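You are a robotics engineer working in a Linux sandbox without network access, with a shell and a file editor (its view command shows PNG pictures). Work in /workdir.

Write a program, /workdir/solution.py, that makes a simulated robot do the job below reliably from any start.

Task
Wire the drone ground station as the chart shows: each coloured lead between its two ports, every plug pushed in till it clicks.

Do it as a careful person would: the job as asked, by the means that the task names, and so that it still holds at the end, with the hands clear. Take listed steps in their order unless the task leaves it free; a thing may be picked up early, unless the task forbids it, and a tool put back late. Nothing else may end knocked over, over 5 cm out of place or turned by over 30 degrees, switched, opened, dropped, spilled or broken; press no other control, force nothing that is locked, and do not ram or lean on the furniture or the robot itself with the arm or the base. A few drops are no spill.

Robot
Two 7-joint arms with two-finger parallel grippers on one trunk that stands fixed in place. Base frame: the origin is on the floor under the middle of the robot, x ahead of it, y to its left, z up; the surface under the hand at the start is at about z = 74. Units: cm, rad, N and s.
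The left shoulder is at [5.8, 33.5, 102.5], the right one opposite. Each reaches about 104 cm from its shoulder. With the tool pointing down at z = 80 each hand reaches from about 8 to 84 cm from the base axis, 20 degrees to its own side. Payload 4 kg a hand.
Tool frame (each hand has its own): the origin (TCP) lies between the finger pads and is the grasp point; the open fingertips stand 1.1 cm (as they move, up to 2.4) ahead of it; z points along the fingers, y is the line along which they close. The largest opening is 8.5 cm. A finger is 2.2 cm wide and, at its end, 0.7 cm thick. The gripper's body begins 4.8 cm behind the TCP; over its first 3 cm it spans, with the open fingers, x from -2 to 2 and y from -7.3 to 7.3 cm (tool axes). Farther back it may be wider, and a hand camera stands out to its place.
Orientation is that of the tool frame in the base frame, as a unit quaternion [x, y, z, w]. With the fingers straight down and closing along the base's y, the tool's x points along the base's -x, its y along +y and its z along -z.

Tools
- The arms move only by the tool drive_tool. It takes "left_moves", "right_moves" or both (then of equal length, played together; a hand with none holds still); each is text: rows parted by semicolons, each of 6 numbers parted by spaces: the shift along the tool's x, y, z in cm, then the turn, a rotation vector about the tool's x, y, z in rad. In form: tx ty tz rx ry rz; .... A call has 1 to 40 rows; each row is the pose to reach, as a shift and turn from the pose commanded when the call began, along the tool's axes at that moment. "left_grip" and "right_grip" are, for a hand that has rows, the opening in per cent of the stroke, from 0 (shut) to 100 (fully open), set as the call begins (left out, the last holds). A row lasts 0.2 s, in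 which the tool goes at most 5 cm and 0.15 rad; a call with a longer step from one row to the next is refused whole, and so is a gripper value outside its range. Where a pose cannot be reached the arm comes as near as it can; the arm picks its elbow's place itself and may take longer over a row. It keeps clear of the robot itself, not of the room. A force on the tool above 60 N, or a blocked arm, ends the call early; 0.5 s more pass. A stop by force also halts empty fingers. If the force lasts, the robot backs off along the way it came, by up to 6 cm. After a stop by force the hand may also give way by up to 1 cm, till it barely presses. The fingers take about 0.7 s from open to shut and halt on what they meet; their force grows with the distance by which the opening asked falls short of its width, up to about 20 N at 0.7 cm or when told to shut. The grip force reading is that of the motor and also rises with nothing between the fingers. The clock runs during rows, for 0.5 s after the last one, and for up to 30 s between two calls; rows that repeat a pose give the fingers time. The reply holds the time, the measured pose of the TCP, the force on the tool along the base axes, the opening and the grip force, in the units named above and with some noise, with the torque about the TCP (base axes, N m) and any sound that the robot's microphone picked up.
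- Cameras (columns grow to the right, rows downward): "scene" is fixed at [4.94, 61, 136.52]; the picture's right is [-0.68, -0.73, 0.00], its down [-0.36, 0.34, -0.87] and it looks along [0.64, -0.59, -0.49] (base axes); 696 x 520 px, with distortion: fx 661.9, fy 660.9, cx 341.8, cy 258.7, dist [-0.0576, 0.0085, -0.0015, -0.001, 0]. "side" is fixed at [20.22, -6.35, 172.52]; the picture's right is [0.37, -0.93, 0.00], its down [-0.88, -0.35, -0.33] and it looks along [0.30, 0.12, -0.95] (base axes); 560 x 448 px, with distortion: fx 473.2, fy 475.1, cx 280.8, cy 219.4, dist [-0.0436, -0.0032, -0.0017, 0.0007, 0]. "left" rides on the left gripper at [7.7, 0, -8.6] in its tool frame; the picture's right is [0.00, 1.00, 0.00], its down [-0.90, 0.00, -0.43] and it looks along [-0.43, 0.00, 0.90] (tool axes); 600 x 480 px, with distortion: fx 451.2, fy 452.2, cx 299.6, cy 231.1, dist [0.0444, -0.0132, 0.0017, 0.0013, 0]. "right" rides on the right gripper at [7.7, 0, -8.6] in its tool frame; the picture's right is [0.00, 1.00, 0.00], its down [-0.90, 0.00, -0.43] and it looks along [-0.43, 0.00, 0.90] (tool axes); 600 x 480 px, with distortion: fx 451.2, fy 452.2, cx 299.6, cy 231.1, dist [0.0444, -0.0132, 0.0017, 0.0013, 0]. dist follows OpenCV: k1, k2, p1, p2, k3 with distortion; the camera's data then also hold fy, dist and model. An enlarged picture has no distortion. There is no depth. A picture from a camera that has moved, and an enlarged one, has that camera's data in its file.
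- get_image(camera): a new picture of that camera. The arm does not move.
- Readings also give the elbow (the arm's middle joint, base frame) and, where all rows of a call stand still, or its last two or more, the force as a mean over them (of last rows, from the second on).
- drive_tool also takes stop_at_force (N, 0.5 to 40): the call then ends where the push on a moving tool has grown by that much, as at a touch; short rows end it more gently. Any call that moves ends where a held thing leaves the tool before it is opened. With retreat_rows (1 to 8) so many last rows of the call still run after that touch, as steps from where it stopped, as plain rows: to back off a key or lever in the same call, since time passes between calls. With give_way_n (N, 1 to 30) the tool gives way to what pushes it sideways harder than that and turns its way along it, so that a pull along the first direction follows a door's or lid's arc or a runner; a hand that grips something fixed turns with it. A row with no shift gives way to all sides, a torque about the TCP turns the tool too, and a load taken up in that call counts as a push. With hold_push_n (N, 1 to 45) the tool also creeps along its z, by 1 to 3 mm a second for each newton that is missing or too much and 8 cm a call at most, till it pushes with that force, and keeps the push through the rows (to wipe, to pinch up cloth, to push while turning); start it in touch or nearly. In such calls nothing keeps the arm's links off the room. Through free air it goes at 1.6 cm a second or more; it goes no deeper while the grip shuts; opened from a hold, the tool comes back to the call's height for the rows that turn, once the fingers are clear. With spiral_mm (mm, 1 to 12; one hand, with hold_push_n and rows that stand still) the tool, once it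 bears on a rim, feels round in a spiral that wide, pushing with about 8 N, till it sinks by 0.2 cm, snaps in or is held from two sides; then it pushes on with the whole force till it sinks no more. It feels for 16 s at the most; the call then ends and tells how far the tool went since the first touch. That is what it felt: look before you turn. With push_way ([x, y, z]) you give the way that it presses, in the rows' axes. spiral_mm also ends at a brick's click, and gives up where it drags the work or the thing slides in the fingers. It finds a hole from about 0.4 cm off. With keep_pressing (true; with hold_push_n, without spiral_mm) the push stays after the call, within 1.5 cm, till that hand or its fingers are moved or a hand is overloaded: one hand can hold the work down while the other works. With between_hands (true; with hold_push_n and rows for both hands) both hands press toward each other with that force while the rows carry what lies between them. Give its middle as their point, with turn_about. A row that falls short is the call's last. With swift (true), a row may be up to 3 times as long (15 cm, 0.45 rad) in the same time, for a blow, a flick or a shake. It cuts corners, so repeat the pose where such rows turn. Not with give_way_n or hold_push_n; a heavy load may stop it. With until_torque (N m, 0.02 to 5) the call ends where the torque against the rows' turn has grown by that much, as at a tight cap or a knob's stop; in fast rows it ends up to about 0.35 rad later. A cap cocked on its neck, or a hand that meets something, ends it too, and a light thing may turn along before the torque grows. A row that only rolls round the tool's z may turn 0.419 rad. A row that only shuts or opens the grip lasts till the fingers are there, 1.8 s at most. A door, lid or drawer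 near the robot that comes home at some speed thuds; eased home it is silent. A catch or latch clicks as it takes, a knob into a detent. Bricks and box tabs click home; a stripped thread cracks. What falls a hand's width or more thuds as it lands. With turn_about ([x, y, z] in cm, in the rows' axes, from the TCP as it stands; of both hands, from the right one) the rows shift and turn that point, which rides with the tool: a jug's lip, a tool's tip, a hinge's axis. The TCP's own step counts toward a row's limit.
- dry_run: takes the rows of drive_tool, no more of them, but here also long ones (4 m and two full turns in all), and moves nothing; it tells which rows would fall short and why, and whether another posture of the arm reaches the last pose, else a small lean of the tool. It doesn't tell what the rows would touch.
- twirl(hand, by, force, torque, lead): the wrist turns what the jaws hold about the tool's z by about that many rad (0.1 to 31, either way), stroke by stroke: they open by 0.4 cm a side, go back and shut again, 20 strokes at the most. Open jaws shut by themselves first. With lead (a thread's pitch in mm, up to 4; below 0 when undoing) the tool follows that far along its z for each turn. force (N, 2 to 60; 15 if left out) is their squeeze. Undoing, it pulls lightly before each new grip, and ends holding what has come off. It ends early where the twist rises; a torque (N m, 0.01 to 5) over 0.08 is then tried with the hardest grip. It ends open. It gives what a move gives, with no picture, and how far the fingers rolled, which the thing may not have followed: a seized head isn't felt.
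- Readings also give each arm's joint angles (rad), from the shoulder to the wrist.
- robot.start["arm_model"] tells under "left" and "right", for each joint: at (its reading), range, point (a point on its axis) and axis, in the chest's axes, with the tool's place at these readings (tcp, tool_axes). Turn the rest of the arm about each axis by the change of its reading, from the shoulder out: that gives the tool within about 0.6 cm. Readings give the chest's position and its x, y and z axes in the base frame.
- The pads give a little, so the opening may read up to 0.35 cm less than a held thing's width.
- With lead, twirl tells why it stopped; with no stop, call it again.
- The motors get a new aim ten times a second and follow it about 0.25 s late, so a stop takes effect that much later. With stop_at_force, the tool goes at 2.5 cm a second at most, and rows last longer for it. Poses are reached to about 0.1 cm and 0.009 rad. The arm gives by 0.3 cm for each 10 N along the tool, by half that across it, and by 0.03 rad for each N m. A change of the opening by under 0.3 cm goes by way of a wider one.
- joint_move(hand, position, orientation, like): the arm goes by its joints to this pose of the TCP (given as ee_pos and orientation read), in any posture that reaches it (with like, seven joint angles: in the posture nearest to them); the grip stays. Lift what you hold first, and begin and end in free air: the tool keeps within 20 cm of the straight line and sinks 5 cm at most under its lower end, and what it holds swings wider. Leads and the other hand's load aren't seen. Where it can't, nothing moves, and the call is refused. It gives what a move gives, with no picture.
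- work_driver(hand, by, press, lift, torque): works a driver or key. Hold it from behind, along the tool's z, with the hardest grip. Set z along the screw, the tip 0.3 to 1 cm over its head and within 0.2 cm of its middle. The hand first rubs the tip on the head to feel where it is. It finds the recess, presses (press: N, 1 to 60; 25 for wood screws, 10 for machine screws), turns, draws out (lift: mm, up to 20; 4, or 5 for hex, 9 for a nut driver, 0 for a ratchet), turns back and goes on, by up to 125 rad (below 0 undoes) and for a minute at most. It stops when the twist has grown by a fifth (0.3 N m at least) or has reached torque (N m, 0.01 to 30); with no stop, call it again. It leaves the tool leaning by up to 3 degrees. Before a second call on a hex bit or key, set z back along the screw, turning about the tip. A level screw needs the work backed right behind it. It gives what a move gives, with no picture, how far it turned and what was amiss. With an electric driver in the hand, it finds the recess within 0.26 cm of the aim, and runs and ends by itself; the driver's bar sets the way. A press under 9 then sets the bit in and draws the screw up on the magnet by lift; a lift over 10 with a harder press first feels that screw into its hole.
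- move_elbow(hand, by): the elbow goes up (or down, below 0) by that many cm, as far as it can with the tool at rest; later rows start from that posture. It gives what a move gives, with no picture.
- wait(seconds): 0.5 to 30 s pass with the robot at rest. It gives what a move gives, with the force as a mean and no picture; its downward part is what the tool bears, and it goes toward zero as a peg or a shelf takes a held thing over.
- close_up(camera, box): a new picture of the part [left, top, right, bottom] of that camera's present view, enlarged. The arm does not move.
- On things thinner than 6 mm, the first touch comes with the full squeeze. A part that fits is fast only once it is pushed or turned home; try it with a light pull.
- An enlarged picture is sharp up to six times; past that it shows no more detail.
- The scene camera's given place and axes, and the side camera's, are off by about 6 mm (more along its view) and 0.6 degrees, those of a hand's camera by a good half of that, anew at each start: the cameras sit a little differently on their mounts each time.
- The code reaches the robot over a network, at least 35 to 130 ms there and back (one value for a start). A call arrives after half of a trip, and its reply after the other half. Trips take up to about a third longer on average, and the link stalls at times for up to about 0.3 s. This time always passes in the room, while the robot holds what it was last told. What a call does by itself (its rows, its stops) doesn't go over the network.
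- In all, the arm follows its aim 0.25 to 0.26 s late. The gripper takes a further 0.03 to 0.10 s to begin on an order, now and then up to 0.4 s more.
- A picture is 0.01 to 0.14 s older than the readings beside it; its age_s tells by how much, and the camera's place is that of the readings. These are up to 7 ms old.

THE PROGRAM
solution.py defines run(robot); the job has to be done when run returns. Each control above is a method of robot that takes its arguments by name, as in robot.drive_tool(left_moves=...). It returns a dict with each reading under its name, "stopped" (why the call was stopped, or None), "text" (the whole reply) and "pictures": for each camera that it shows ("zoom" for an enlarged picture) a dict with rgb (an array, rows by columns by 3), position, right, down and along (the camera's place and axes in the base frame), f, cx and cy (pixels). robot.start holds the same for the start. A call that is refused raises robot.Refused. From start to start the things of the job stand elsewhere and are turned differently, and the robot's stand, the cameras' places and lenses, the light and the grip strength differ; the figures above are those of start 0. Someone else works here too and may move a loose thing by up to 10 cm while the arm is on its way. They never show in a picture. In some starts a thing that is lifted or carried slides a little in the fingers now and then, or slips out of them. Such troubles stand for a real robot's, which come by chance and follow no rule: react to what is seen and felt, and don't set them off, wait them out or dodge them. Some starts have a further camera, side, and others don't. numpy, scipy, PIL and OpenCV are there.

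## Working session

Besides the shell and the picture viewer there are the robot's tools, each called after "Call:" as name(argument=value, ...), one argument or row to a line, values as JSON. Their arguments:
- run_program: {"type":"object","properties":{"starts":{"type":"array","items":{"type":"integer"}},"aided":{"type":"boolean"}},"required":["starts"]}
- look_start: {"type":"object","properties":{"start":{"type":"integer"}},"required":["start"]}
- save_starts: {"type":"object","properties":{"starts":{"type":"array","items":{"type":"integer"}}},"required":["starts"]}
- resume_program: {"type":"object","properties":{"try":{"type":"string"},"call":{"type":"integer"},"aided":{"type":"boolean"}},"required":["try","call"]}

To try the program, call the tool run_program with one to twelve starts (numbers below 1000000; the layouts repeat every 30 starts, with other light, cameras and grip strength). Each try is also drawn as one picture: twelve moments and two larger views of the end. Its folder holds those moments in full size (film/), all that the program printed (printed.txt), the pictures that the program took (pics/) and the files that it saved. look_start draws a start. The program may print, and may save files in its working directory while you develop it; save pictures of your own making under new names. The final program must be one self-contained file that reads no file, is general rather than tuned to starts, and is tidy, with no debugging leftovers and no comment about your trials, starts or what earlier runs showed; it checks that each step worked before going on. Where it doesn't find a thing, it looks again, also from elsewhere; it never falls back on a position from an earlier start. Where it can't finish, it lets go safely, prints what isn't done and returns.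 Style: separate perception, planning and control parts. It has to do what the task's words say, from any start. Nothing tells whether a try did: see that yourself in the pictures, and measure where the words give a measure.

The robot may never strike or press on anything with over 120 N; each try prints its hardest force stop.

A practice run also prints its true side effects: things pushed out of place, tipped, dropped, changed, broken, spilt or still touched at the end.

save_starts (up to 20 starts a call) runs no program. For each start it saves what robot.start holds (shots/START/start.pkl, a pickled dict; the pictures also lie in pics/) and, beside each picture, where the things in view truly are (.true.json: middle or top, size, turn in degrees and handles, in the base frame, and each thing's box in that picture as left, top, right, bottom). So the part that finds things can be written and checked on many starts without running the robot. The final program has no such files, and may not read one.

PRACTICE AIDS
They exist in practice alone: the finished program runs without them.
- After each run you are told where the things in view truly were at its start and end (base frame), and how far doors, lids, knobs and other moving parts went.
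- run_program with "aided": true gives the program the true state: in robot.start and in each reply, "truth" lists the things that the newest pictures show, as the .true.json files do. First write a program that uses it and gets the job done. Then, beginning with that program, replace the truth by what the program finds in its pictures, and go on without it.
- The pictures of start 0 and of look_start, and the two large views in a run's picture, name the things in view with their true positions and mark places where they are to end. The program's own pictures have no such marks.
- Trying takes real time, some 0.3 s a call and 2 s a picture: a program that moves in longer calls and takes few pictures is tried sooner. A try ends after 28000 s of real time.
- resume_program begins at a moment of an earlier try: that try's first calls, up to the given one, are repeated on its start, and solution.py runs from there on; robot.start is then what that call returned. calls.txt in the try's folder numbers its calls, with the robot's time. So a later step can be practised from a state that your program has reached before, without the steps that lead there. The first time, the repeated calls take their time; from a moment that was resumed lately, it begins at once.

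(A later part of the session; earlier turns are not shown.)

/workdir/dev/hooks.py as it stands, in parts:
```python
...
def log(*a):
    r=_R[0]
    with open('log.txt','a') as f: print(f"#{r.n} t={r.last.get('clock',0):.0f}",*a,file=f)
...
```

Call:
run_program(
  starts=[1,2,3,4,5,6,7,8,9,10,11,12],
  aided=true,
)

```text
start 1: the program ran to its end; ended at 302 s after 187 calls; force stops 0; side effects: none; picture: runs/011_start1/film.png
truly, at the start (base frame, cm): black lead middle [37.2, 1.3, 74.3]; black plug middle [50.8, 22.0, 74.7], turned -93.0 degrees; black plug middle [48.3, -20.9, 74.7], turned -93.0 degrees; yellow lead middle [46.3, -3.8, 74.3]; yellow plug middle [56.0, 12.6, 74.7], turned -85.0 degrees; yellow plug middle [58.9, -20.3, 74.7], turned -85.0 degrees; red lead middle [47.9, -1.9, 74.3]; red plug middle [57.4, 9.1, 74.7], turned -93.0 degrees; red plug middle [56.2, -13.8, 74.7], turned -93.0 degrees; white lead middle [52.1, -3.0, 74.3]; white plug middle [58.2, 3.9, 74.6], turned -86.0 degrees; white plug middle [59.1, -9.1, 74.6], turned -86.0 degrees; battery cell middle [49.8, -39.4, 78.0], turned -90.0 degrees; battery cell middle [55.0, -39.4, 78.0], turned -90.0 degrees; battery cell middle [60.2, -39.4, 78.0], turned -90.0 degrees; battery cell middle [49.8, -44.6, 78.0], turned -90.0 degrees
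truly, at the end (base frame, cm): black lead middle [47.2, -11.2, 75.2]; black plug middle [62.5, 2.2, 77.7], turned -90.0 degrees; black plug middle [62.4, -26.5, 77.7], turned -90.0 degrees; yellow lead middle [51.8, 1.4, 75.4]; yellow plug middle [62.7, 15.6, 77.6], turned -90.0 degrees; yellow plug middle [62.7, -5.8, 77.6], turned -89.0 degrees; red lead middle [52.5, 13.8, 75.9]; red plug middle [62.5, 21.0, 77.7], turned -90.0 degrees; red plug middle [62.5, 7.6, 77.7], turned -90.0 degrees; white lead middle [55.5, -15.5, 76.5]; white plug middle [62.5, -11.2, 77.5], turned -90.0 degrees; white plug middle [62.5, -20.1, 77.7], turned -89.0 degrees; battery cell middle [49.8, -44.6, 78.0], turned -90.0 degrees; battery cell middle [49.8, -39.4, 78.0], turned -90.0 degrees; contact board middle [40.9, -61.0, 76.3], turned -90.0 degrees; battery cell middle [55.0, -44.6, 78.0], turned -90.0 degrees
red plug clicked into supply DC A
yellow plug clicked into recorder VIDEO IN
black plug clicked into monitor DC IN
white plug clicked into monitor SCREEN
black plug clicked into supply DC B
white plug clicked into recorder SCREEN
red plug clicked into receiver DC IN
yellow plug clicked into receiver VIDEO OUT
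All eight plugs are in.

start 2: the program ran to its end; ended at 342 s after 222 calls; force stops 0; side effects: none; picture: runs/011_start2/film.png
truly, at the start (base frame, cm): black lead middle [34.0, 10.8, 74.3]; black plug middle [50.1, 29.6, 74.7], turned -101.0 degrees; black plug middle [42.3, -12.6, 74.7], turned -101.0 degrees; yellow lead middle [39.8, 10.8, 74.3]; yellow plug middle [53.7, 24.9, 74.7], turned -101.0 degrees; yellow plug middle [47.5, -7.5, 74.7], turned -101.0 degrees; red lead middle [45.5, 8.6, 74.3]; red plug middle [54.5, 20.5, 74.7], turned -87.0 degrees; red plug middle [54.2, -2.5, 74.7], turned -86.0 degrees; white lead middle [46.9, 10.2, 74.4]; white plug middle [56.4, 11.6, 74.6], turned -124.0 degrees; white plug middle [47.7, 0.9, 74.7], turned -130.0 degrees; battery cell middle [44.8, -29.4, 78.0], turned -90.0 degrees; battery cell middle [50.0, -29.4, 78.0], turned -90.0 degrees; battery cell middle [55.2, -29.4, 78.0], turned -90.0 degrees; battery cell middle [44.8, -34.6, 78.0], turned -90.0 degrees
truly, at the end (base frame, cm): black lead middle [42.3, -1.0, 75.2]; black plug middle [57.5, 12.2, 77.6], turned -90.0 degrees; black plug middle [57.5, -16.5, 77.6], turned -90.0 degrees; yellow lead middle [47.5, 10.1, 75.5]; yellow plug middle [57.7, 25.6, 77.6], turned -89.0 degrees; yellow plug middle [57.4, 4.2, 77.6], turned -89.0 degrees; red lead middle [47.5, 24.2, 75.8]; red plug middle [57.5, 31.0, 77.6], turned -90.0 degrees; red plug middle [57.5, 17.6, 77.6], turned -89.0 degrees; white lead middle [50.5, -5.5, 76.5]; white plug middle [57.5, -1.1, 77.7], turned -91.0 degrees; white plug middle [57.5, -10.1, 77.6], turned -89.0 degrees; contact board middle [35.9, -51.0, 76.3], turned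 -90.0 degrees; cell spacer middle [42.1, -51.0, 76.0], turned -90.0 degrees; pack parts board middle [39.0, -51.0, 74.7], turned -90.0 degrees; battery cell middle [44.8, -34.6, 78.0], turned -90.0 degrees
red plug clicked into supply DC A
yellow plug clicked into recorder VIDEO IN
black plug clicked into monitor DC IN
black plug clicked into supply DC B
red plug clicked into receiver DC IN
yellow plug clicked into receiver VIDEO OUT
white plug clicked into monitor SCREEN
white plug clicked into recorder SCREEN
All eight plugs are in.

start 3: the program ran to its end; ended at 301 s after 184 calls; force stops 0; side effects: none; picture: runs/011_start3/film.png
truly, at the start (base frame, cm): black lead middle [21.8, 13.8, 74.2]; black plug middle [35.6, 34.4, 74.7], turned -94.0 degrees; black plug middle [32.6, -8.5, 74.7], turned -94.0 degrees; yellow lead middle [27.0, 11.2, 74.3]; yellow plug middle [35.9, 28.9, 74.7], turned -83.0 degrees; yellow plug middle [39.9, -3.9, 74.7], turned -83.0 degrees; red lead middle [33.6, 4.2, 74.4]; red plug middle [44.4, 13.0, 74.7], turned -101.0 degrees; red plug middle [40.1, -9.6, 74.7], turned -101.0 degrees; white lead middle [37.8, 11.7, 74.3]; white plug middle [44.3, 18.3, 74.6], turned -89.0 degrees; white plug middle [44.5, 5.3, 74.6], turned -89.0 degrees; battery cell middle [40.0, -24.4, 78.0], turned -90.0 degrees; battery cell middle [34.8, -24.4, 78.0], turned -90.0 degrees; battery cell middle [45.2, -24.4, 78.0], turned -90.0 degrees; battery cell middle [40.0, -29.6, 78.0], turned -90.0 degrees
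truly, at the end (base frame, cm): black lead middle [21.8, 13.8, 74.2]; black plug middle [35.6, 34.4, 74.7], turned -94.0 degrees; black plug middle [32.6, -8.5, 74.7], turned -93.0 degrees; yellow lead middle [29.6, 15.8, 74.7]; yellow plug middle [35.9, 28.9, 74.7], turned -86.0 degrees; yellow plug middle [47.7, 9.2, 77.5], turned -90.0 degrees; red lead middle [43.0, 21.3, 75.5]; red plug middle [39.7, 6.9, 74.8], turned 156.0 degrees; red plug middle [47.5, 22.6, 77.7], turned -90.0 degrees; white lead middle [39.9, 1.8, 75.7]; white plug middle [44.1, 11.0, 74.6], turned -67.0 degrees; white plug middle [47.5, -5.1, 77.7], turned -91.0 degrees; wiring chart middle [71.5, 12.0, 87.3], turned -93.0 degrees
yellow plug clicked into recorder VIDEO IN
white plug clicked into monitor SCREEN
red plug clicked into supply DC A
Not done: too many attempts failed. Still without a plug: receiver DC IN, receiver VIDEO OUT, supply DC B, recorder SCREEN, monitor DC IN.

start 4: the program ran to its end; ended at 397 s after 276 calls; force stops 0; side effects: none; picture: runs/011_start4/film.png
truly, at the start (base frame, cm): black lead middle [37.3, 14.3, 74.3]; black plug middle [50.3, 35.5, 74.7], turned -92.0 degrees; black plug middle [49.1, -7.5, 74.7], turned -92.0 degrees; yellow lead middle [44.2, 12.6, 74.3]; yellow plug middle [55.1, 29.2, 74.7], turned -90.0 degrees; yellow plug middle [55.3, -3.8, 74.7], turned -90.0 degrees; red lead middle [45.4, 12.4, 74.3]; red plug middle [55.2, 23.1, 74.7], turned -95.0 degrees; red plug middle [53.3, 0.2, 74.7], turned -95.0 degrees; white lead middle [47.0, 13.1, 74.3]; white plug middle [55.2, 17.5, 74.6], turned -106.0 degrees; white plug middle [51.5, 5.0, 74.6], turned -106.0 degrees; battery cell middle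 [49.8, -24.4, 78.0], turned -90.0 degrees; battery cell middle [55.0, -24.4, 78.0], turned -90.0 degrees; battery cell middle [60.2, -24.4, 78.0], turned -90.0 degrees; battery cell middle [49.8, -29.6, 78.0], turned -90.0 degrees
truly, at the end (base frame, cm): black lead middle [47.3, 4.0, 75.2]; black plug middle [62.5, 17.2, 77.6], turned -90.0 degrees; black plug middle [62.5, -11.5, 77.6], turned -90.0 degrees; yellow lead middle [51.8, 16.2, 75.6]; yellow plug middle [62.7, 30.6, 77.6], turned -90.0 degrees; yellow plug middle [62.7, 9.2, 77.6], turned -89.0 degrees; red lead middle [52.8, 28.1, 75.6]; red plug middle [62.5, 36.0, 77.6], turned -90.0 degrees; red plug middle [62.5, 22.6, 77.6], turned -90.0 degrees; white lead middle [55.5, -0.4, 76.7]; white plug middle [62.4, 3.9, 77.7], turned -91.0 degrees; white plug middle [62.5, -5.1, 77.6], turned -90.0 degrees; contact board middle [40.9, -46.0, 76.3], turned -90.0 degrees; cell spacer middle [47.1, -46.0, 76.0], turned -90.0 degrees; pack parts board middle [44.0, -46.0, 74.7], turned -90.0 degrees; battery cell middle [49.8, -29.6, 78.0], turned -90.0 degrees
black plug clicked into monitor DC IN
red plug clicked into supply DC A
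yellow plug clicked into recorder VIDEO IN
yellow plug clicked into receiver VIDEO OUT
black plug clicked into supply DC B
red plug clicked into receiver DC IN
white plug clicked into monitor SCREEN
white plug clicked into recorder SCREEN
Not done: too many attempts failed. Still without a plug: receiver DC IN, receiver VIDEO OUT.

start 5: the program ran to its end; ended at 565 s after 350 calls; force stops 0; side effects: none; picture: runs/011_start5/film.png
truly, at the start (base frame, cm): black lead middle [30.9, 0.9, 74.2]; black plug middle [43.6, 22.3, 74.7], turned -91.0 degrees; black plug middle [43.2, -20.7, 74.7], turned -91.0 degrees; yellow lead middle [39.9, 10.1, 74.3]; yellow plug middle [52.7, 25.2, 74.7], turned -97.0 degrees; yellow plug middle [48.9, -7.6, 74.7], turned -97.0 degrees; red lead middle [42.9, 7.7, 74.3]; red plug middle [51.7, 19.3, 74.7], turned -90.0 degrees; red plug middle [51.9, -3.7, 74.7], turned -89.0 degrees; white lead middle [43.3, 7.0, 74.3]; white plug middle [50.1, 13.3, 74.6], turned -91.0 degrees; white plug middle [49.8, 0.3, 74.6], turned -91.0 degrees; battery cell middle [50.0, -29.4, 78.0], turned -90.0 degrees; battery cell middle [55.2, -29.4, 78.0], turned -90.0 degrees; battery cell middle [44.8, -29.4, 78.0], turned -90.0 degrees; battery cell middle [50.0, -34.6, 78.0], turned -90.0 degrees
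truly, at the end (base frame, cm): black lead middle [42.3, -1.1, 75.1]; black plug middle [57.5, 12.2, 77.6], turned -90.0 degrees; black plug middle [57.5, -16.5, 77.6], turned -90.0 degrees; yellow lead middle [46.2, 12.0, 75.6]; yellow plug middle [57.7, 25.6, 77.6], turned -90.0 degrees; yellow plug middle [57.7, 4.2, 77.6], turned -89.0 degrees; red lead middle [47.5, 23.8, 75.8]; red plug middle [57.5, 31.0, 77.6], turned -90.0 degrees; red plug middle [57.5, 17.6, 77.6], turned -90.0 degrees; white lead middle [47.1, -4.1, 76.0]; white plug middle [57.5, -1.1, 77.6], turned -92.0 degrees; white plug middle [47.8, -11.3, 75.7], turned -114.0 degrees; contact board middle [35.9, -51.0, 76.3], turned -90.0 degrees; cell spacer middle [42.1, -51.0, 76.0], turned -90.0 degrees; pack parts board middle [39.0, -51.0, 74.7], turned -90.0 degrees; battery cell middle [44.8, -34.6, 78.0], turned -90.0 degrees
black plug clicked into monitor DC IN
red plug clicked into supply DC A
yellow plug clicked into recorder VIDEO IN
black plug clicked into supply DC B
red plug clicked into receiver DC IN
yellow plug clicked into receiver VIDEO OUT
white plug clicked into recorder SCREEN
Not done: too many attempts failed. Still without a plug: monitor SCREEN.

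start 6: the program ran to its end; ended at 326 s after 218 calls; force stops 0; side effects: none; picture: runs/011_start6/film.png
truly, at the start (base frame, cm): black lead middle [43.0, 8.0, 74.3]; black plug middle [58.2, 28.2, 74.7], turned -94.0 degrees; black plug middle [53.1, -14.5, 74.7], turned -99.0 degrees; yellow lead middle [43.8, 7.2, 74.3]; yellow plug middle [55.6, 23.1, 74.7], turned -90.0 degrees; yellow plug middle [53.9, -9.8, 74.7], turned -93.0 degrees; red lead middle [44.5, 5.1, 74.3]; red plug middle [53.1, 17.4, 74.7], turned -87.0 degrees; red plug middle [53.5, -5.8, 74.7], turned -84.0 degrees; white lead middle [50.6, 5.0, 74.3]; white plug middle [55.4, 12.9, 74.6], turned -76.0 degrees; white plug middle [58.6, 0.3, 74.6], turned -76.0 degrees; battery cell middle [49.8, -29.4, 78.0], turned -90.0 degrees; battery cell middle [55.0, -29.4, 78.0], turned -90.0 degrees; battery cell middle [49.8, -34.6, 78.0], turned -90.0 degrees; battery cell middle [60.2, -29.4, 78.0], turned -90.0 degrees
truly, at the end (base frame, cm): black lead middle [50.6, 3.8, 75.4]; black plug middle [62.5, 12.2, 77.6], turned -91.0 degrees; black plug middle [62.5, -16.5, 77.6], turned -90.0 degrees; yellow lead middle [50.2, 11.6, 75.2]; yellow plug middle [62.7, 25.6, 77.6], turned -90.0 degrees; yellow plug middle [62.7, 4.2, 77.6], turned -90.0 degrees; red lead middle [52.5, 24.2, 75.9]; red plug middle [62.5, 31.0, 77.6], turned -90.0 degrees; red plug middle [62.5, 17.6, 77.7], turned -90.0 degrees; white lead middle [57.7, -5.2, 76.0]; white plug middle [62.4, -1.2, 77.7], turned -90.0 degrees; white plug middle [61.6, -1.3, 74.6], turned 2.0 degrees; contact board middle [40.9, -51.0, 76.3], turned -90.0 degrees; cell spacer middle [47.1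, -51.0, 76.0], turned -90.0 degrees; pack parts board middle [44.0, -51.0, 74.7], turned -90.0 degrees; battery cell middle [49.8, -34.6, 78.0], turned -90.0 degrees
white plug clicked into recorder SCREEN
black plug clicked into supply DC B
yellow plug clicked into receiver VIDEO OUT
red plug clicked into receiver DC IN
black plug clicked into monitor DC IN
red plug clicked into supply DC A
yellow plug clicked into recorder VIDEO IN
Not done: too many attempts failed. Still without a plug: monitor SCREEN.

start 7: the program ran to its end; ended at 336 s after 230 calls; force stops 0; side effects: none; picture: runs/011_start7/film.png
truly, at the start (base frame, cm): black lead middle [34.1, -8.6, 74.3]; black plug middle [45.1, 12.7, 74.7], turned -91.0 degrees; black plug middle [47.7, -30.3, 74.7], turned -93.0 degrees; yellow lead middle [29.3, -6.6, 74.4]; yellow plug middle [43.1, 7.6, 74.7], turned -100.0 degrees; yellow plug middle [37.4, -24.8, 74.7], turned -101.0 degrees; red lead middle [34.2, -9.9, 74.5]; red plug middle [39.6, 3.6, 74.7], turned -75.0 degrees; red plug middle [45.9, -18.6, 74.7], turned -74.0 degrees; white lead middle [36.7, -9.3, 74.3]; white plug middle [41.0, -1.1, 74.6], turned -72.0 degrees; white plug middle [45.0, -13.5, 74.6], turned -72.0 degrees; battery cell middle [45.0, -44.4, 78.0], turned -90.0 degrees; battery cell middle [50.2, -44.4, 78.0], turned -90.0 degrees; battery cell middle [39.8, -44.4, 78.0], turned -90.0 degrees; wiring chart middle [76.9, -10.8, 87.3], turned -92.0 degrees
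truly, at the end (base frame, cm): black lead middle [42.2, -7.3, 75.2]; black plug middle [53.1, 6.9, 74.7], turned -121.0 degrees; black plug middle [52.5, -31.4, 77.6], turned -93.0 degrees; yellow lead middle [41.4, 1.5, 75.1]; yellow plug middle [52.7, 10.6, 77.6], turned -90.0 degrees; yellow plug middle [52.7, -10.8, 77.6], turned -90.0 degrees; red lead middle [42.7, 7.4, 75.7]; red plug middle [52.5, 16.0, 77.7], turned -90.0 degrees; red plug middle [52.4, 2.6, 77.5], turned -90.0 degrees; white lead middle [45.4, -20.6, 77.2]; white plug middle [52.5, -16.2, 77.7], turned -90.0 degrees; white plug middle [52.5, -25.1, 77.7], turned -89.0 degrees; battery cell middle [39.8, -49.6, 78.0], turned -90.0 degrees; battery cell middle [39.8, -44.4, 78.0], turned -90.0 degrees; battery cell middle [45.0, -49.6, 78.0], turned -90.0 degrees; battery cell middle [45.0, -44.4, 78.0], turned -90.0 degrees
red plug clicked into supply DC A
white plug clicked into monitor SCREEN
black plug clicked into supply DC B
yellow plug clicked into receiver VIDEO OUT
white plug clicked into recorder SCREEN
yellow plug clicked into recorder VIDEO IN
black plug clicked into monitor DC IN
red plug clicked into receiver DC IN
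Not done: too many attempts failed. Still without a plug: supply DC B.

start 8: the program ran to its end; ended at 303 s after 191 calls; force stops 0; side effects: none; picture: runs/011_start8/film.png
truly, at the start (base frame, cm): black lead middle [31.1, 11.5, 74.3]; black plug middle [42.7, 33.7, 74.7], turned -84.0 degrees; black plug middle [45.3, -9.2, 74.7], turned -92.0 degrees; yellow lead middle [37.6, 12.2, 74.3]; yellow plug middle [48.5, 28.9, 74.7], turned -89.0 degrees; yellow plug middle [49.0, -4.1, 74.7], turned -89.0 degrees; red lead middle [31.8, 11.1, 74.4]; red plug middle [40.6, 22.5, 74.7], turned -90.0 degrees; red plug middle [41.0, -0.5, 74.7], turned -92.0 degrees; white lead middle [38.2, 12.3, 74.3]; white plug middle [45.0, 18.5, 74.6], turned -92.0 degrees; white plug middle [44.6, 5.5, 74.6], turned -92.0 degrees; battery cell middle [39.8, -24.4, 78.0], turned -90.0 degrees; battery cell middle [45.0, -24.4, 78.0], turned -90.0 degrees; battery cell middle [50.2, -24.4, 78.0], turned -90.0 degrees; battery cell middle [39.8, -29.6, 78.0], turned -90.0 degrees
truly, at the end (base frame, cm): black lead middle [37.9, 5.5, 75.2]; black plug middle [52.5, 17.3, 77.6], turned -92.0 degrees; black plug middle [52.5, -11.5, 77.6], turned -90.0 degrees; yellow lead middle [40.4, 13.5, 74.7]; yellow plug middle [52.7, 30.6, 77.6], turned -90.0 degrees; yellow plug middle [49.0, -4.1, 74.7], turned -91.0 degrees; red lead middle [42.9, 28.5, 75.9]; red plug middle [52.5, 36.0, 77.6], turned -90.0 degrees; red plug middle [52.5, 22.6, 77.7], turned -90.0 degrees; white lead middle [43.3, 1.0, 75.7]; white plug middle [52.5, 3.8, 77.7], turned -90.0 degrees; white plug middle [47.6, -2.1, 74.6], turned -68.0 degrees; cell spacer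 middle [37.1, -46.0, 76.0], turned -90.0 degrees; contact board middle [30.9, -46.0, 76.3], turned -90.0 degrees; pack parts board middle [34.0, -46.0, 74.7], turned -90.0 degrees; battery cell middle [39.8, -29.6, 78.0], turned -90.0 degrees
white plug clicked into recorder SCREEN
black plug clicked into supply DC B
yellow plug clicked into receiver VIDEO OUT
red plug clicked into receiver DC IN
black plug clicked into monitor DC IN
red plug clicked into supply DC A
Not done: too many attempts failed. Still without a plug: recorder VIDEO IN, monitor SCREEN.

start 9: the program ran to its end; ended at 335 s after 205 calls; force stops 0; side effects: none; picture: runs/011_start9/film.png
truly, at the start (base frame, cm): 
truly, at the end (base frame, cm): black lead middle [31.2, -13.4, 74.8]; black plug middle [52.5, -2.8, 77.7], turned -90.0 degrees; black plug middle [40.2, -29.4, 74.7], turned -85.0 degrees; yellow lead middle [39.7, -0.8, 75.5]; yellow plug middle [52.7, 10.6, 77.6], turned -90.0 degrees; yellow plug middle [52.7, -10.8, 77.6], turned -90.0 degrees; red lead middle [39.4, 5.4, 75.1]; red plug middle [44.4, 6.7, 74.7], turned -138.0 degrees; red plug middle [52.5, 2.6, 77.6], turned -90.0 degrees; white lead middle [45.4, -20.6, 77.2]; white plug middle [52.5, -16.2, 77.6], turned -90.0 degrees; white plug middle [52.5, -25.1, 77.7], turned -89.0 degrees; battery cell middle [39.8, -44.4, 78.0], turned -90.0 degrees; battery cell middle [45.0, -44.4, 78.0], turned -90.0 degrees; battery cell middle [39.8, -49.6, 78.0], turned -90.0 degrees; battery cell middle [50.2, -44.4, 78.0], turned -90.0 degrees
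red plug clicked into supply DC A
white plug clicked into monitor SCREEN
white plug clicked into recorder SCREEN
yellow plug clicked into recorder VIDEO IN
black plug clicked into supply DC B
yellow plug clicked into receiver VIDEO OUT
Not done: too many attempts failed. Still without a plug: receiver DC IN, monitor DC IN.

start 10: the program ran to its end; ended at 484 s after 292 calls; force stops 0; side effects: none; picture: runs/011_start10/film.png
truly, at the start (base frame, cm): black lead middle [45.1, -2.7, 74.3]; black plug middle [59.7, 17.3, 74.7], turned -96.0 degrees; black plug middle [55.1, -25.5, 74.7], turned -96.0 degrees; yellow lead middle [51.8, -2.9, 74.3]; yellow plug middle [62.6, 13.8, 74.7], turned -89.0 degrees; yellow plug middle [63.2, -19.1, 74.7], turned -91.0 degrees; red lead middle [49.1, -2.1, 74.5]; red plug middle [57.4, 9.8, 74.7], turned -87.0 degrees; red plug middle [58.6, -13.2, 74.7], turned -88.0 degrees; white lead middle [55.9, -1.6, 74.3]; white plug middle [63.5, 3.6, 74.6], turned -100.0 degrees; white plug middle [61.2, -9.2, 74.6], turned -100.0 degrees; battery cell middle [54.8, -39.4, 78.0], turned -90.0 degrees; battery cell middle [60.0, -39.4, 78.0], turned -90.0 degrees; battery cell middle [54.8, -44.6, 78.0], turned -90.0 degrees; battery cell middle [65.2, -39.4, 78.0], turned -90.0 degrees
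truly, at the end (base frame, cm): black lead middle [52.2, -11.1, 75.2]; black plug middle [67.5, 2.2, 77.6], turned -90.0 degrees; black plug middle [67.5, -26.5, 77.6], turned -90.0 degrees; yellow lead middle [56.1, 1.7, 75.3]; yellow plug middle [67.7, 15.6, 77.6], turned -90.0 degrees; yellow plug middle [67.7, -5.8, 77.6], turned -90.0 degrees; red lead middle [57.5, 14.3, 75.9]; red plug middle [67.5, 21.0, 77.7], turned -90.0 degrees; red plug middle [67.5, 7.6, 77.6], turned -90.0 degrees; white lead middle [58.0, -10.2, 77.6]; white plug middle [67.5, -11.2, 77.6], turned -90.0 degrees; white plug middle [61.3, -11.1, 75.3], turned 2.0 degrees; battery cell middle [60.0, -39.4, 78.0], turned -90.0 degrees; battery cell middle [65.2, -39.4, 78.0], turned -90.0 degrees; battery cell middle [54.8, -39.4, 78.0], turned -90.0 degrees; battery cell middle [54.8, -44.6, 78.0], turned -90.0 degrees
black plug clicked into monitor DC IN
red plug clicked into supply DC A
yellow plug clicked into recorder VIDEO IN
white plug clicked into recorder SCREEN
black plug clicked into supply DC B
yellow plug clicked into receiver VIDEO OUT
red plug clicked into receiver DC IN
Not done: too many attempts failed. Still without a plug: monitor SCREEN.

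start 11: the program ran to its end; ended at 199 s after 139 calls; force stops 0; side effects: none; picture: runs/011_start11/film.png
truly, at the start (base frame, cm): black lead middle [40.2, -3.4, 74.3]; black plug middle [48.7, 19.5, 74.7], turned -80.0 degrees; black plug middle [55.2, -23.0, 74.7], turned -81.0 degrees; yellow lead middle [36.1, 0.5, 74.3]; yellow plug middle [50.5, 14.2, 74.7], turned -104.0 degrees; yellow plug middle [44.0, -18.1, 74.7], turned -104.0 degrees; red lead middle [41.6, -3.1, 74.4]; red plug middle [48.1, 9.6, 74.7], turned -82.0 degrees; red plug middle [51.9, -13.0, 74.7], turned -80.0 degrees; white lead middle [41.7, -1.3, 74.4]; white plug middle [48.6, 4.4, 74.6], turned -97.0 degrees; white plug middle [48.2, -7.6, 74.7], turned -90.0 degrees; battery cell middle [44.8, -39.4, 78.0], turned -90.0 degrees; battery cell middle [50.0, -39.4, 78.0], turned -90.0 degrees; battery cell middle [55.2, -39.4, 78.0], turned -90.0 degrees; battery cell middle [44.8, -44.6, 78.0], turned -90.0 degrees
truly, at the end (base frame, cm): black lead middle [44.7, -7.4, 75.4]; black plug middle [57.5, 2.2, 77.7], turned -90.0 degrees; black plug middle [57.5, -26.5, 77.6], turned -90.0 degrees; yellow lead middle [44.5, 3.9, 75.7]; yellow plug middle [57.7, 15.6, 77.6], turned -90.0 degrees; yellow plug middle [57.7, -5.8, 77.6], turned -90.0 degrees; red lead middle [44.4, 7.8, 75.1]; red plug middle [48.4, 10.6, 74.7], turned -127.0 degrees; red plug middle [57.5, 7.6, 77.6], turned -90.0 degrees; white lead middle [41.9, 6.6, 74.4]; white plug middle [47.1, 7.8, 74.6], turned -133.0 degrees; white plug middle [49.5, 3.8, 74.7], turned -71.0 degrees; battery cell middle [44.8, -44.6, 78.0], turned -90.0 degrees; battery cell middle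 [44.8, -39.4, 78.0], turned -90.0 degrees; battery cell middle [50.0, -44.6, 78.0], turned -90.0 degrees; battery cell middle [50.0, -39.4, 78.0], turned -90.0 degrees
red plug clicked into supply DC A
yellow plug clicked into recorder VIDEO IN
black plug clicked into monitor DC IN
yellow plug clicked into receiver VIDEO OUT
black plug clicked into supply DC B
Not done: too many attempts failed. Still without a plug: receiver DC IN, recorder SCREEN, monitor SCREEN.

start 12: the program ran to its end; ended at 309 s after 204 calls; force stops 0; side effects: none; picture: runs/011_start12/film.png
truly, at the start (base frame, cm): black lead middle [37.9, 9.4, 74.3]; black plug middle [54.4, 28.0, 74.7], turned -102.0 degrees; black plug middle [45.5, -14.0, 74.7], turned -104.0 degrees; yellow lead middle [35.6, 5.0, 74.4]; yellow plug middle [44.8, 22.8, 74.7], turned -81.0 degrees; yellow plug middle [48.4, -10.0, 74.7], turned -84.0 degrees; red lead middle [42.8, 6.8, 74.3]; red plug middle [52.2, 18.0, 74.7], turned -92.0 degrees; red plug middle [51.4, -5.0, 74.7], turned -92.0 degrees; white lead middle [43.9, 4.5, 74.3]; white plug middle [46.5, 13.4, 74.6], turned -61.0 degrees; white plug middle [52.9, 2.1, 74.6], turned -60.0 degrees; battery cell middle [44.8, -29.4, 78.0], turned -90.0 degrees; battery cell middle [50.0, -29.4, 78.0], turned -90.0 degrees; battery cell middle [55.2, -29.4, 78.0], turned -90.0 degrees; battery cell middle [44.8, -34.6, 78.0], turned -90.0 degrees
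truly, at the end (base frame, cm): black lead middle [52.7, 8.3, 75.4]; black plug middle [57.0, 14.2, 74.9], turned -127.0 degrees; black plug middle [57.5, -16.3, 77.6], turned -94.0 degrees; yellow lead middle [47.8, 19.2, 75.6]; yellow plug middle [57.7, 25.6, 77.6], turned -89.0 degrees; yellow plug middle [57.7, 4.2, 77.6], turned -90.0 degrees; red lead middle [51.3, 23.8, 76.5]; red plug middle [57.5, 31.0, 77.6], turned -91.0 degrees; red plug middle [57.3, 17.6, 77.7], turned -90.0 degrees; white lead middle [50.4, -5.1, 77.3]; white plug middle [57.5, -1.2, 77.6], turned -90.0 degrees; white plug middle [57.5, -10.1, 77.7], turned -90.0 degrees; contact board middle [35.9, -51.0, 76.3], turned -90.0 degrees; cell spacer middle [42.1, -51.0, 76.0], turned -90.0 degrees; pack parts board middle [39.0, -51.0, 74.7], turned -90.0 degrees; battery cell middle [44.8, -34.6, 78.0], turned -90.0 degrees
white plug clicked into recorder SCREEN
black plug clicked into supply DC B
red plug clicked into receiver DC IN
yellow plug clicked into recorder VIDEO IN
red plug clicked into supply DC A
black plug clicked into monitor DC IN
white plug clicked into monitor SCREEN
yellow plug clicked into receiver VIDEO OUT
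All eight plugs are in.
```

```bash
cd /workdir; cat > dev/sl.sh <<'EOF'
# short log
for r in "$@"; do echo "== $r"; grep -v "survey\|calibration\|picked" runs/$r/log.txt | sed 's/direct //; s/clutter/cl/; s/ t=[0-9]*//' | awk '{k=$2" "$3" "$4" "$6; if(k!=last || $2!="hover")print; last=k}' | cut -c1-200; done
EOF
for s in 3 4 6 7 8 9 11; do echo "== $s"; tail -n 4 runs/011_start$s/log.txt | cut -c1-220; done; grep check runs/011_start*/log.txt | cut -c1-330
```

```text
== 3
#170 t=273 hover b -16.4,-21.6,-2 s0.82 ->7 left (0.45, -0.9, 1.2) direct cost 7.13 clutter 0.13
#176 t=289 survey r -9.2,-6.3,-115 s0.82 | b -13.4,21.3,-5 s0.86 | b -16.3,-21.6,0 s0.80 | y -13.3,15.8,4 s0.92 | w -4.9,-2.2,24 s0.86
#178 t=289 hover w -4.9,-2.2,24 s0.86 ->5 right (0.45, -0.15, 1.2) direct cost 7.72 clutter 3.40
#182 t=297 hover b -13.4,21.3,-5 s0.86 ->3 right (0.45, -0.55, 1.2) direct cost 7.36 clutter 0.08
== 4
#251 t=369 survey 
#259 t=377 survey 
#267 t=385 survey 
#275 t=393 survey 
== 6
#199 t=302 survey w -2.3,-9.5,92 s0.72
#205 t=309 survey w -2.4,-9.5,92 s0.70
#211 t=316 survey w -2.3,-9.5,93 s0.70
#217 t=323 survey w -2.3,-9.5,93 s0.68
== 7
#223 t=323 survey b -0.8,13.8,-29 s0.82
#225 t=325 survey b -0.8,13.8,-29 s0.83
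#227 t=327 survey b -0.8,13.8,-29 s0.82
#229 t=329 survey b -0.8,13.8,-29 s0.83
== 8
#184 t=294 survey y -5.2,-17.3,-1 s0.89 | w -6.4,-15.2,23 s0.78
#186 t=296 survey y -5.2,-17.3,-1 s0.89 | w -6.4,-15.2,24 s0.76
#188 t=297 survey y -5.2,-17.3,-1 s0.89 | w -6.4,-15.2,23 s0.77
#190 t=299 survey y -5.2,-17.3,-1 s0.89 | w -6.4,-15.2,23 s0.78
== 9
#193 t=314 survey r -9.6,13.5,-48 s0.92 | b -13.8,-22.5,6 s0.90
#194 t=314 hover r -9.6,13.5,-48 s0.92 ->0 right (0.45, -0.55, 1.2) direct cost 8.82 clutter 0.32
#198 t=325 survey r -9.6,13.5,-49 s0.91 | b -13.9,-22.6,5 s0.78
#202 t=325 hover b -13.9,-22.6,5 s0.78 ->7 left (0.45, -0.55, 1.2) direct cost 11.16 clutter 0.10
== 11
#132 t=190 survey r -10.5,12.5,-37 s0.92 | w -9.5,5.7,18 s0.84 | w -11.9,9.9,-43 s0.71
#134 t=191 survey r -10.5,12.5,-37 s0.92 | w -9.5,5.7,18 s0.83 | w -11.9,9.9,-43 s0.71
#136 t=193 survey r -10.5,12.5,-37 s0.92 | w -9.5,5.7,18 s0.84 | w -11.9,9.9,-43 s0.71
#138 t=196 survey r -10.5,12.5,-37 s0.92 | w -9.5,5.7,18 s0.84 | w -11.9,9.9,-43 s0.71
runs/011_start1/log.txt:#179 t=263 check [(2, 0.91, 0.05), (4, 0.92, 0.05), (7, 0.0, -0.3), (6, 0.0, -0.3), (3, 0.88, 0.25), (5, 0.72, -0.0), (0, 0.92, -0.05), (1, 0.92, 0.1), (7, 0.48, 0.95), (6, 0.04, -0.15), (7, 0.1, 1.4), (6, 0.8, 0.15)]
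runs/011_start12/log.txt:#203 t=306 check [(5, 0.74, 0.3), (3, -0.01, 1.5), (0, 0.92, 0.15), (4, 0.92, 0.1), (2, 0.91, 0.25), (7, 0.0, -0.3), (6, 0.0, -0.3), (1, 0.85, 0.2), (3, 0.42, -0.2), (7, 0.59, -0.2), (6, 0.81, 0.2)]
runs/011_start2/log.txt:#221 t=338 check [(2, 0.86, 0.15), (4, 0.88, 0.15), (7, 0.0, -0.3), (3, 0.75, 0.3), (0, 0.85, 0.2), (1, 0.0, -0.3), (6, 0.75, 0.15), (5, 0.62, -0.05), (7, 0.73, -0.0), (1, 0.0, -0.3), (1, 0.55, -0.2)]
runs/011_start4/log.txt:#235 t=353 check [(7, 0.1, -0.05), (2, 0.82, -0.1), (4, 0.91, 0.15), (1, 0.1, 1.4), (3, 0.53, 0.4), (0, 0.01, 0.15), (6, 0.0, -0.3), (5, 0.86, -0.0), (7, 0.77, 0.1), (1, 0.0, -0.3), (0, 0.0, -0.3), (6, 0.91, -0.0), (1, 0.0, -0.3), (0, 0.0, -0.3)]
runs/011_start7/log.txt:#185 t=275 check [(2, 0.91, 0.1), (6, 0.0, -0.3), (3, 0.01, 0.1), (1, 0.92, 0.05), (5, 0.69, 0.1), (4, 0.92, 0.05), (7, 0.0, -0.3), (6, 0.36, 0.05), (3, 0.01, -0.05), (7, 0.67, 0.15), (6, 0.0, -0.3), (3, 0.01, 0.2), (6, 0.2, -0.25), (3, 0.01, -0.2), (6, 0.65, 0.05), (3, 0.0, -0.3)]
```

```bash
cd /workdir && sh dev/sl.sh 011_start3 | head -40; sed -n '/^6[0-9] /,/^8[0-9] /p' runs/011_start3/trace.txt | grep -v get_image | cut -c1-260 | head -24
```

```text
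== 011_start3
#31 hover y -9.4,-17.0,5 s0.92 ->4 right (0.2, -0.15, 1.2) cost 0.21 cl 0.21
#34 take y -9.3,-17.0,7 s0.91 ->4 right (0.2, -0.15, 1.2) cost 0.03 cl 0.03
#40 held 0.78 [-0.01 -0.    0.04] [-0.  0. -0.] [ 0.6  0.2 -0.4]
#44 push 22 True 0.01 [-0.8 -0.5  0.2]
#49 hover w -4.6,-7.7,2 s0.86 ->6 right (0.45, -0.15, 1.2) cost 0.31 cl 0.01
#52 take w -4.4,-7.7,1 s0.85 ->6 right (0.45, -0.15, 1.2) cost 0.30 cl 0.00
#58 held 0.75 [-0.01 -0.    0.06] [ 0.   -0.01 -0.  ] [ 1.1 -0.1 -0.7]
#62 push 22 True -0.03 [-0.6  0.7 -0.4]
#67 hover b -13.4,21.3,-5 s0.83 ->3 right (0.2, -0.15, 1.2) cost 1.04 cl 0.00
#71 hover y -13.3,15.8,4 s0.92 ->1 right (0.45, -0.15, 1.2) cost 2.19 cl 0.00
#75 hover b -13.4,21.3,-5 s0.87 ->3 right (0.45, -0.15, 1.2) cost 2.66 cl 0.02
#79 hover r -9.8,-21.6,-6 s0.92 ->2 right (0.2, -0.15, 1.2) cost 3.09 cl 0.00
#82 take r -9.8,-21.6,-6 s0.91 ->2 right (0.2, -0.15, 1.2) cost 3.11 cl 0.03
#88 held 0.68 [ 0.02 -0.    0.05] [-0.    0.02  0.  ] [-0.1  0.2  1. ]
#92 push 22 True 0.0 [-1.6 -0.1 -0.2]
#99 hover b -16.4,-21.6,-2 s0.85 ->7 left (0.45, -0.15, 1.2) cost 1.74 cl 0.04
#105 hover y -13.3,15.8,4 s0.92 ->1 right (0.45, -0.55, 1.2) cost 3.51 cl 0.06
#110 hover b -16.3,-21.6,-2 s0.82 ->7 left (0.45, -0.55, 1.2) cost 3.59 cl 0.09
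#115 hover w -4.9,-2.2,24 s0.86 ->5 left (0.2, -0.55, 1.2) cost 4.28 cl 3.49
#118 take w -4.8,-2.1,23 s0.84 ->5 left (0.2, -0.55, 1.2) cost 4.06 cl 3.04
#120 pick failed 2.74 3.32 [-0.9  0.6  2.7]
#125 hover b -13.4,21.3,-5 s0.85 ->3 right (0.2, -0.55, 1.2) cost 4.66 cl 0.05
#130 hover y -13.3,15.8,4 s0.92 ->1 right (0.45, 0.15, 1.2) cost 4.69 cl 0.00
#136 hover b -16.3,-21.6,-2 s0.81 ->7 left (0.45, 0.15, 1.2) cost 5.11 cl 0.01
#142 hover w -4.9,-2.1,24 s0.87 ->5 right (0.45, -0.15, 1.2) cost 6.18 cl 3.46
#146 hover b -13.4,21.3,-6 s0.85 ->3 right (0.2, 0.15, 1.2) cost 5.84 cl 0.00
#152 hover w -4.9,-2.1,24 s0.88 ->5 right (0.45, -0.55, 1.2) cost 5.74 cl 3.41
#155 take w -4.2,-1.9,22 s0.79 ->5 right (0.45, -0.9, 1.2) cost 6.49 cl 3.29
#157 pick failed 2.03 3.27 [-3.7 -1.   3. ]
#164 hover y -13.3,15.8,3 s0.92 ->1 right (0.45, -0.9, 1.2) cost 6.83 cl 0.33
#170 hover b -16.4,-21.6,-2 s0.82 ->7 left (0.45, -0.9, 1.2) cost 7.13 cl 0.13
#178 hover w -4.9,-2.2,24 s0.86 ->5 right (0.45, -0.15, 1.2) cost 7.72 cl 3.40
#182 hover b -13.4,21.3,-5 s0.86 ->3 right (0.45, -0.55, 1.2) cost 7.36 cl 0.08
60 [143] 86.9 drive r {} [44.99, -4.97, 79.77] F [-0.3, 0.8, -0.2] w 2.08 j [0.2, 0.9, -0.9, 2.0, 1.6, 0.9, 1.0] []
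61 [144] 87.7 drive r {} [44.87, -4.95, 79.76] F [0.7, 0.5, -0.7] w 2.08 j [0.2, 0.9, -0.9, 2.1, 1.6, 0.9, 1.0] []
62 [150] 91.5 drive r {'hold_push_n': 22, 'spiral_mm': 5, 'push_way': [-0.9, 0.0, 0.43]} [46.5, -5.05, 79.91] F [-0.6, 0.7, -0.4] w 2.08 j [0.2, 0.9, -0.9, 2.0, 1.5, 0.9, 1.2] ['the right tool went since the first touch: [0.76, -0.02, 0.14]', 'heard: snap', 's
63 [152] 92.7 drive r {'right_grip': 38.82} [46.54, -5.01, 79.83] F [-1.0, -0.8, 0.1] w 3.3 j [0.2, 0.9, -0.9, 2.0, 1.5, 0.9, 1.2] []
64 [154] 94.5 drive r {} [43.67, -5.07, 93.45] F [0.0, -0.5, 0.0] w 3.3 j [0.1, 0.6, -1.1, 1.9, 1.1, 1.1, 1.5] []
65 [155] 96.6 drive r {'right_grip': 100.0} [30.63, 12.27, 109.13] F [0.5, 0.5, 0.2] w 8.48 j [0.6, 0.8, -1.2, 0.9, 0.6, 1.8, 1.7] []
67 dry_run r ['right hand would fall short: row 1, 2, 3 (row 1: the arm would meet the other arm; short by 28.0 cm and 0.314 rad; another posture of the arm reaches the last pose)']
68 [163] 100.1 drive r {'right_grip': 30.59} [30.99, 15.3, 106.99] F [-0.4, 0.3, -0.3] w 2.6 j [0.6, 0.8, -1.1, 0.9, 0.6, 1.8, 1.7] ['right hand out of reach, approached as far as the arm can: row 2 (row 2: the arm would meet the other arm; short by 0.7 cm and
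69 [163] 101.3 drive r {'right_grip': 100.0} [30.58, 12.21, 109.35] F [0.1, -0.1, -0.9] w 8.51 j [0.6, 0.8, -1.2, 0.9, 0.6, 1.8, 1.7] []
71 dry_run r ['right hand would fall short: row 1, 2, 3, 4 (row 1: the arm would meet the other arm; short by 26.4 cm and 0.541 rad; another posture of the arm reaches the last pose)']
72 [172] 105.1 drive r {'right_grip': 30.59} [30.63, 13.94, 107.71] F [0.0, 0.6, 0.5] w 2.59 j [0.6, 0.8, -1.2, 0.9, 0.7, 1.8, 1.6] ['right hand out of reach, approached as far as the arm can: row 2 (row 2: the arm would meet the other arm; short by 2.1 cm and
73 [173] 106.3 drive r {'right_grip': 100.0} [30.56, 12.28, 109.29] F [0.4, -0.3, 0.8] w 8.5 j [0.6, 0.8, -1.2, 0.9, 0.6, 1.8, 1.7] []
75 dry_run r ['right hand would fall short: row 1, 2, 3, 4 (row 1: the arm would meet the other arm; short by 30.6 cm and 0.559 rad; another posture of the arm reaches the last pose)']
76 [180] 109.9 drive r {'right_grip': 30.59} [30.54, 14.33, 107.87] F [0.3, 0.8, 0.3] w 2.56 j [0.6, 0.8, -1.2, 0.9, 0.6, 1.8, 1.6] ['right hand out of reach, approached as far as the arm can: row 2 (row 2: the arm would meet the other arm; short by 2.2 cm and
77 [181] 111.1 drive r {'right_grip': 100.0} [30.65, 12.14, 109.29] F [0.6, 0.1, 0.5] w 8.55 j [0.6, 0.8, -1.2, 0.9, 0.6, 1.8, 1.7] []
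79 dry_run r ['every row is in reach']
80 [188] 116.4 drive r {'right_grip': 30.59} [36.86, -8.02, 85.34] F [-0.2, -0.7, 0.3] w 2.59 j [0.1, 0.7, -1.0, 2.1, 1.0, 0.9, 1.3] []
```

```bash
cd /workdir && for s in 5 10; do sh dev/sl.sh 011_start$s | grep -v "hover\|push 22 True" | head -44; done
```

```text
== 011_start5
#29 take b -15.8,-28.9,0 s0.91 ->7 left (0.45, -0.15, 1.2) cost 0.30 cl 0.00
#35 held 0.82 [-0.02  0.   -0.03] [ 0.    0.01 -0.  ] [-1.2 -0.5 -0.8]
#47 take r -7.0,-11.8,0 s0.91 ->2 left (0.2, -0.15, 0.7) cost 0.83 cl 0.00
#53 held 0.78 [-0.08  0.    0.  ] [ 0.    0.02 -0.  ] [-0.3  0.6  0. ]
#65 take y -10.3,-15.6,-6 s0.91 ->4 left (0.2, -0.15, 1.2) cost 0.00 cl 0.00
#71 held 0.8 [-0.06 -0.    0.04] [-0.    0.03 -0.  ] [ 0.  -0.2  0.2]
#83 take w -9.2,-7.8,-1 s0.83 ->6 left (0.45, -0.15, 1.2) cost 1.39 cl 1.09
#89 held 0.34 [ 0.12 -0.    1.34] [-0.    0.01  0.  ] [-0.3 -0.1 -0.4]
#91 held 0.01 [ 0.07 -0.    0.88] [-0.   0.5  0. ] [0.  0.2 0.2]
#94 push 22 False -0.44 [-1.3  1.2  0.3]
#97 held 0.01 [ 0.07 -0.    0.77] [-0.    0.19  0.  ] [-0.2  0.2  0.5]
#99 held 0.02 [ 0.07 -0.    0.81] [-0.    0.16  0.  ] [ 1.  -0.6 -0.4]
#102 push 26 False -0.54 [-7.4  3.1  4.5]
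#105 held 0.03 [ 0.07 -0.    0.77] [-0.    0.16  0.  ] [-0.2 -0.5  0.2]
#107 held 0.02 [ 0.07 -0.    0.78] [-0.    0.16  0.  ] [-0.4 -0.5  0.1]
#110 push 30 False -0.52 [-8.8  4.7  2. ]
#112 lay down [-12.2 -18.    2.7]
#125 take b -15.5,14.2,-0 s0.87 ->3 left (0.2, -0.15, 1.2) cost 0.59 cl 0.59
#131 held 0.74 [ 0.   -0.    0.19] [0.   0.01 0.  ] [-0.2  0.3 -1.2]
#149 take r -7.7,11.3,-32 s0.91 ->0 left (0.2, -0.15, 1.2) cost 0.38 cl 0.21
#155 held 0.78 [-0.07 -0.   -0.01] [ 0.   -0.01 -0.  ] [-0.5 -0.2 -0.4]
#170 take w -9.4,-3.3,18 s0.88 ->5 left (0.2, -0.15, 1.2) cost 0.70 cl 0.14
#175 lost
#186 take y -6.5,17.1,-7 s0.91 ->1 left (0.2, -0.15, 1.2) cost 1.14 cl 0.14
#192 held 0.8 [-0.08 -0.    0.02] [-0.    0.02 -0.  ] [ 0.4 -0.3  0.8]
#204 take w -5.9,-16.2,26 s0.62 ->6 left (0.45, -0.15, 1.2) cost 1.80 cl 0.00
#207 pick failed -0.03 2.33 [ 0.4 -0.1  0.6]
#215 take w -9.1,-3.6,17 s0.88 ->5 left (0.2, -0.15, 1.2) cost 1.76 cl 1.36
#221 held 0.7 [-0.12 -0.    0.03] [ 0.   -0.01  0.  ] [ 0.3 -0.3 -0.1]
#233 take w -6.1,-16.2,28 s0.74 ->6 left (0.45, 0.15, 1.2) cost 2.73 cl 0.00
#239 held 0.72 [-0.17 -0.   -0.01] [ 0.   -0.64 -0.  ] [ 0.2 -0.1  0.3]
#240 lay down [-11.9 -18.    2.7]
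#250 take w -10.9,-19.1,-7 s0.68 ->6 left (0.45, -0.15, 1.2) cost 1.29 cl 0.00
#253 pick failed -0.02 2.34 [-1.3 -0.9  0.8]
#261 take w -11.0,-19.6,-12 s0.72 ->6 left (0.45, -0.55, 1.2) cost 2.82 cl 0.00
#267 held 0.66 [-0.08 -0.    0.51] [-0.   -0.44  0.  ] [-0.4 -0.6 -0.4]
#268 lay down [-12.6 -14.    2.7]
#278 take w -10.6,-14.2,-4 s0.72 ->6 left (0.45, -0.15, 1.2) cost 0.98 cl 0.00
#284 held 0.27 [-0.21  0.   -0.66] [-0.   -0.61  0.  ] [ 0.3 -0.1 -1.5]
#286 held 0.26 [-0.2   0.   -0.71] [-0.   -0.57  0.  ] [0.5 0.6 0.2]
#289 push 22 False -0.67 [-9.7  4.6  1.2]
#292 held 0.32 [-0.21  0.   -0.69] [-0.   -0.58  0.  ] [ 0.2  0.6 -0.5]
#294 held 0.29 [-0.22  0.   -0.68] [-0.   -0.58  0.  ] [-1.1 -0.1 -0.5]
== 011_start10
#28 take b -13.9,-23.5,-6 s0.91 ->7 right (0.45, -0.15, 1.2) cost 0.30 cl 0.00
#34 held 0.81 [-0.01 -0.    0.05] [-0.    0.02  0.  ] [-0.4 -0.5 -0.3]
#46 take r -10.4,-11.3,3 s0.91 ->2 right (0.45, -0.15, 1.2) cost 0.31 cl 0.00
#52 held 0.75 [-0.03  0.    0.07] [-0.    0.02 -0.  ] [ 0.  -0.2 -0.1]
#64 take y -6.0,-17.2,-1 s0.92 ->4 right (0.2, -0.15, 1.2) cost 0.00 cl 0.00
#70 held 0.8 [-0.05 -0.    0.07] [-0.    0.02 -0.  ] [-0.8 -0.6 -0.4]
#82 take w -5.5,5.6,-10 s0.89 ->5 right (0.2, -0.15, 1.2) cost 2.75 cl 0.00
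#88 held 0.75 [-0.04 -0.    0.22] [ 0.   -0.02  0.  ] [ 0.2  0.  -1. ]
#100 take b -9.3,19.2,1 s0.91 ->3 right (0.45, -0.55, 1.2) cost 1.03 cl 0.00
#106 held 0.79 [0.01 0.   0.08] [-0.    0.03 -0.  ] [-0.5  0.5 -0.4]
#125 take y -6.6,15.7,0 s0.91 ->1 left (0.2, -0.15, 1.2) cost 1.38 cl 0.01
#131 held 0.78 [-0.03 -0.    0.05] [-0.    0.02 -0.  ] [ 0.7 -0.4  0.2]
#155 take r -10.5,14.7,-68 s0.91 ->0 right (0.0, -0.15, 1.2) ASIDE cost 4.44 cl 0.02
#160 lay down [-21.2  25.    2.5]
#177 take r -20.8,25.3,23 s0.91 ->0 left (0.2, -0.15, 1.2) cost 0.00 cl 0.00
#183 held 0.77 [-0.04 -0.    0.03] [-0.  0.  0.] [ 0.4 -1.2 -0.3]
```

```bash
cd /workdir && for s in 11 9; do sh dev/sl.sh 011_start$s | grep -v "held\|push 22 True" | head -16; done; grep dry_run runs/011_start11/trace.txt | tail -3 | cut -c1-250;  cat runs/011_start*/trace.txt | grep -o "(row [0-9]*: [^;)]*" | sed 's/(row [0-9]*: //' | sort | uniq -c
```

```text
== 011_start11
#25 hover r -7.1,-11.2,9 s0.92 ->2 right (0.2, -0.15, 1.2) cost 0.01 cl 0.01
#28 take r -7.0,-11.2,10 s0.91 ->2 right (0.2, -0.15, 1.2) cost 0.00 cl 0.00
#43 hover y -15.2,-16.2,-15 s0.92 ->4 right (0.2, -0.15, 1.2) cost 0.10 cl 0.10
#46 take y -15.2,-16.2,-14 s0.91 ->4 right (0.2, -0.15, 1.2) cost 0.00 cl 0.00
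#61 hover b -3.9,-21.1,9 s0.77 ->7 right (0.45, -0.15, 1.2) cost 0.54 cl 0.00
#64 take b -3.8,-21.1,9 s0.91 ->7 right (0.45, -0.15, 1.2) cost 0.30 cl 0.00
#79 hover y -8.7,16.2,-14 s0.92 ->1 right (0.2, -0.15, 1.2) cost 3.60 cl 0.00
#82 take y -8.7,16.1,-13 s0.91 ->1 right (0.2, -0.15, 1.2) cost 3.81 cl 0.03
#97 hover b -10.3,21.4,8 s0.81 ->3 right (0.2, -0.15, 1.2) cost 5.50 cl 0.59
#100 take b -10.2,21.4,9 s0.91 ->3 right (0.2, -0.15, 1.2) cost 4.91 cl 0.00
== 011_start9
#25 hover r -5.8,-11.4,6 s0.91 ->2 right (0.2, -0.15, 1.2) cost 0.00 cl 0.00
#28 take r -5.8,-11.2,8 s0.91 ->2 right (0.2, -0.15, 1.2) cost 0.00 cl 0.00
#43 hover w -10.7,-6.6,-14 s0.91 ->6 right (0.45, -0.15, 1.2) cost 0.31 cl 0.00
#46 take w -10.6,-6.5,-15 s0.81 ->6 right (0.45, -0.15, 1.2) cost 0.31 cl 0.00
#62 hover w -11.4,-3.1,49 s0.90 ->5 left (0.2, -0.15, 1.2) cost 0.40 cl 0.00
#66 take w -11.4,-3.0,48 s0.88 ->5 left (0.2, -0.15, 1.2) cost 0.00 cl 0.00
#81 hover y -15.2,-16.4,-8 s0.92 ->4 left (0.2, -0.15, 1.2) cost 0.02 cl 0.02
#84 take y -15.1,-16.4,-8 s0.91 ->4 left (0.2, -0.15, 1.2) cost 0.00 cl 0.00
#99 hover b -13.8,-22.5,6 s0.88 ->7 left (0.45, -0.15, 1.2) cost 1.29 cl 0.04
#103 hover b -17.6,20.3,5 s0.90 ->3 left (0.2, -0.15, 1.2) cost 1.46 cl 1.44
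#106 take b -17.5,20.3,5 s0.91 ->3 left (0.2, -0.15, 1.2) cost 1.36 cl 1.35
#121 hover r -9.7,12.5,-46 s0.92 ->0 right (0.2, 0.15, 0.7) cost 1.38 cl 0.00
#128 hover b -13.8,-22.6,5 s0.78 ->7 left (0.45, -0.55, 1.2) cost 3.70 cl 0.13
#133 hover r -9.7,12.5,-46 s0.91 ->0 right (0.2, -0.15, 1.2) cost 2.95 cl 0.07
#139 hover b -13.9,-22.6,5 s0.80 ->7 left (0.45, 0.15, 1.2) cost 5.07 cl 0.00
97 dry_run r ['every row is in reach']
100 dry_run r ['every row is in reach']
107 dry_run r ['every row is in reach']
     18 joint 4 at its end (1 is at the shoulder
     47 joint 6, 7 at its end (1 is at the shoulder
      8 joint 7 at its end (1 is at the shoulder
     68 the arm would meet the other arm
      1 the arm would meet the robot's body
```

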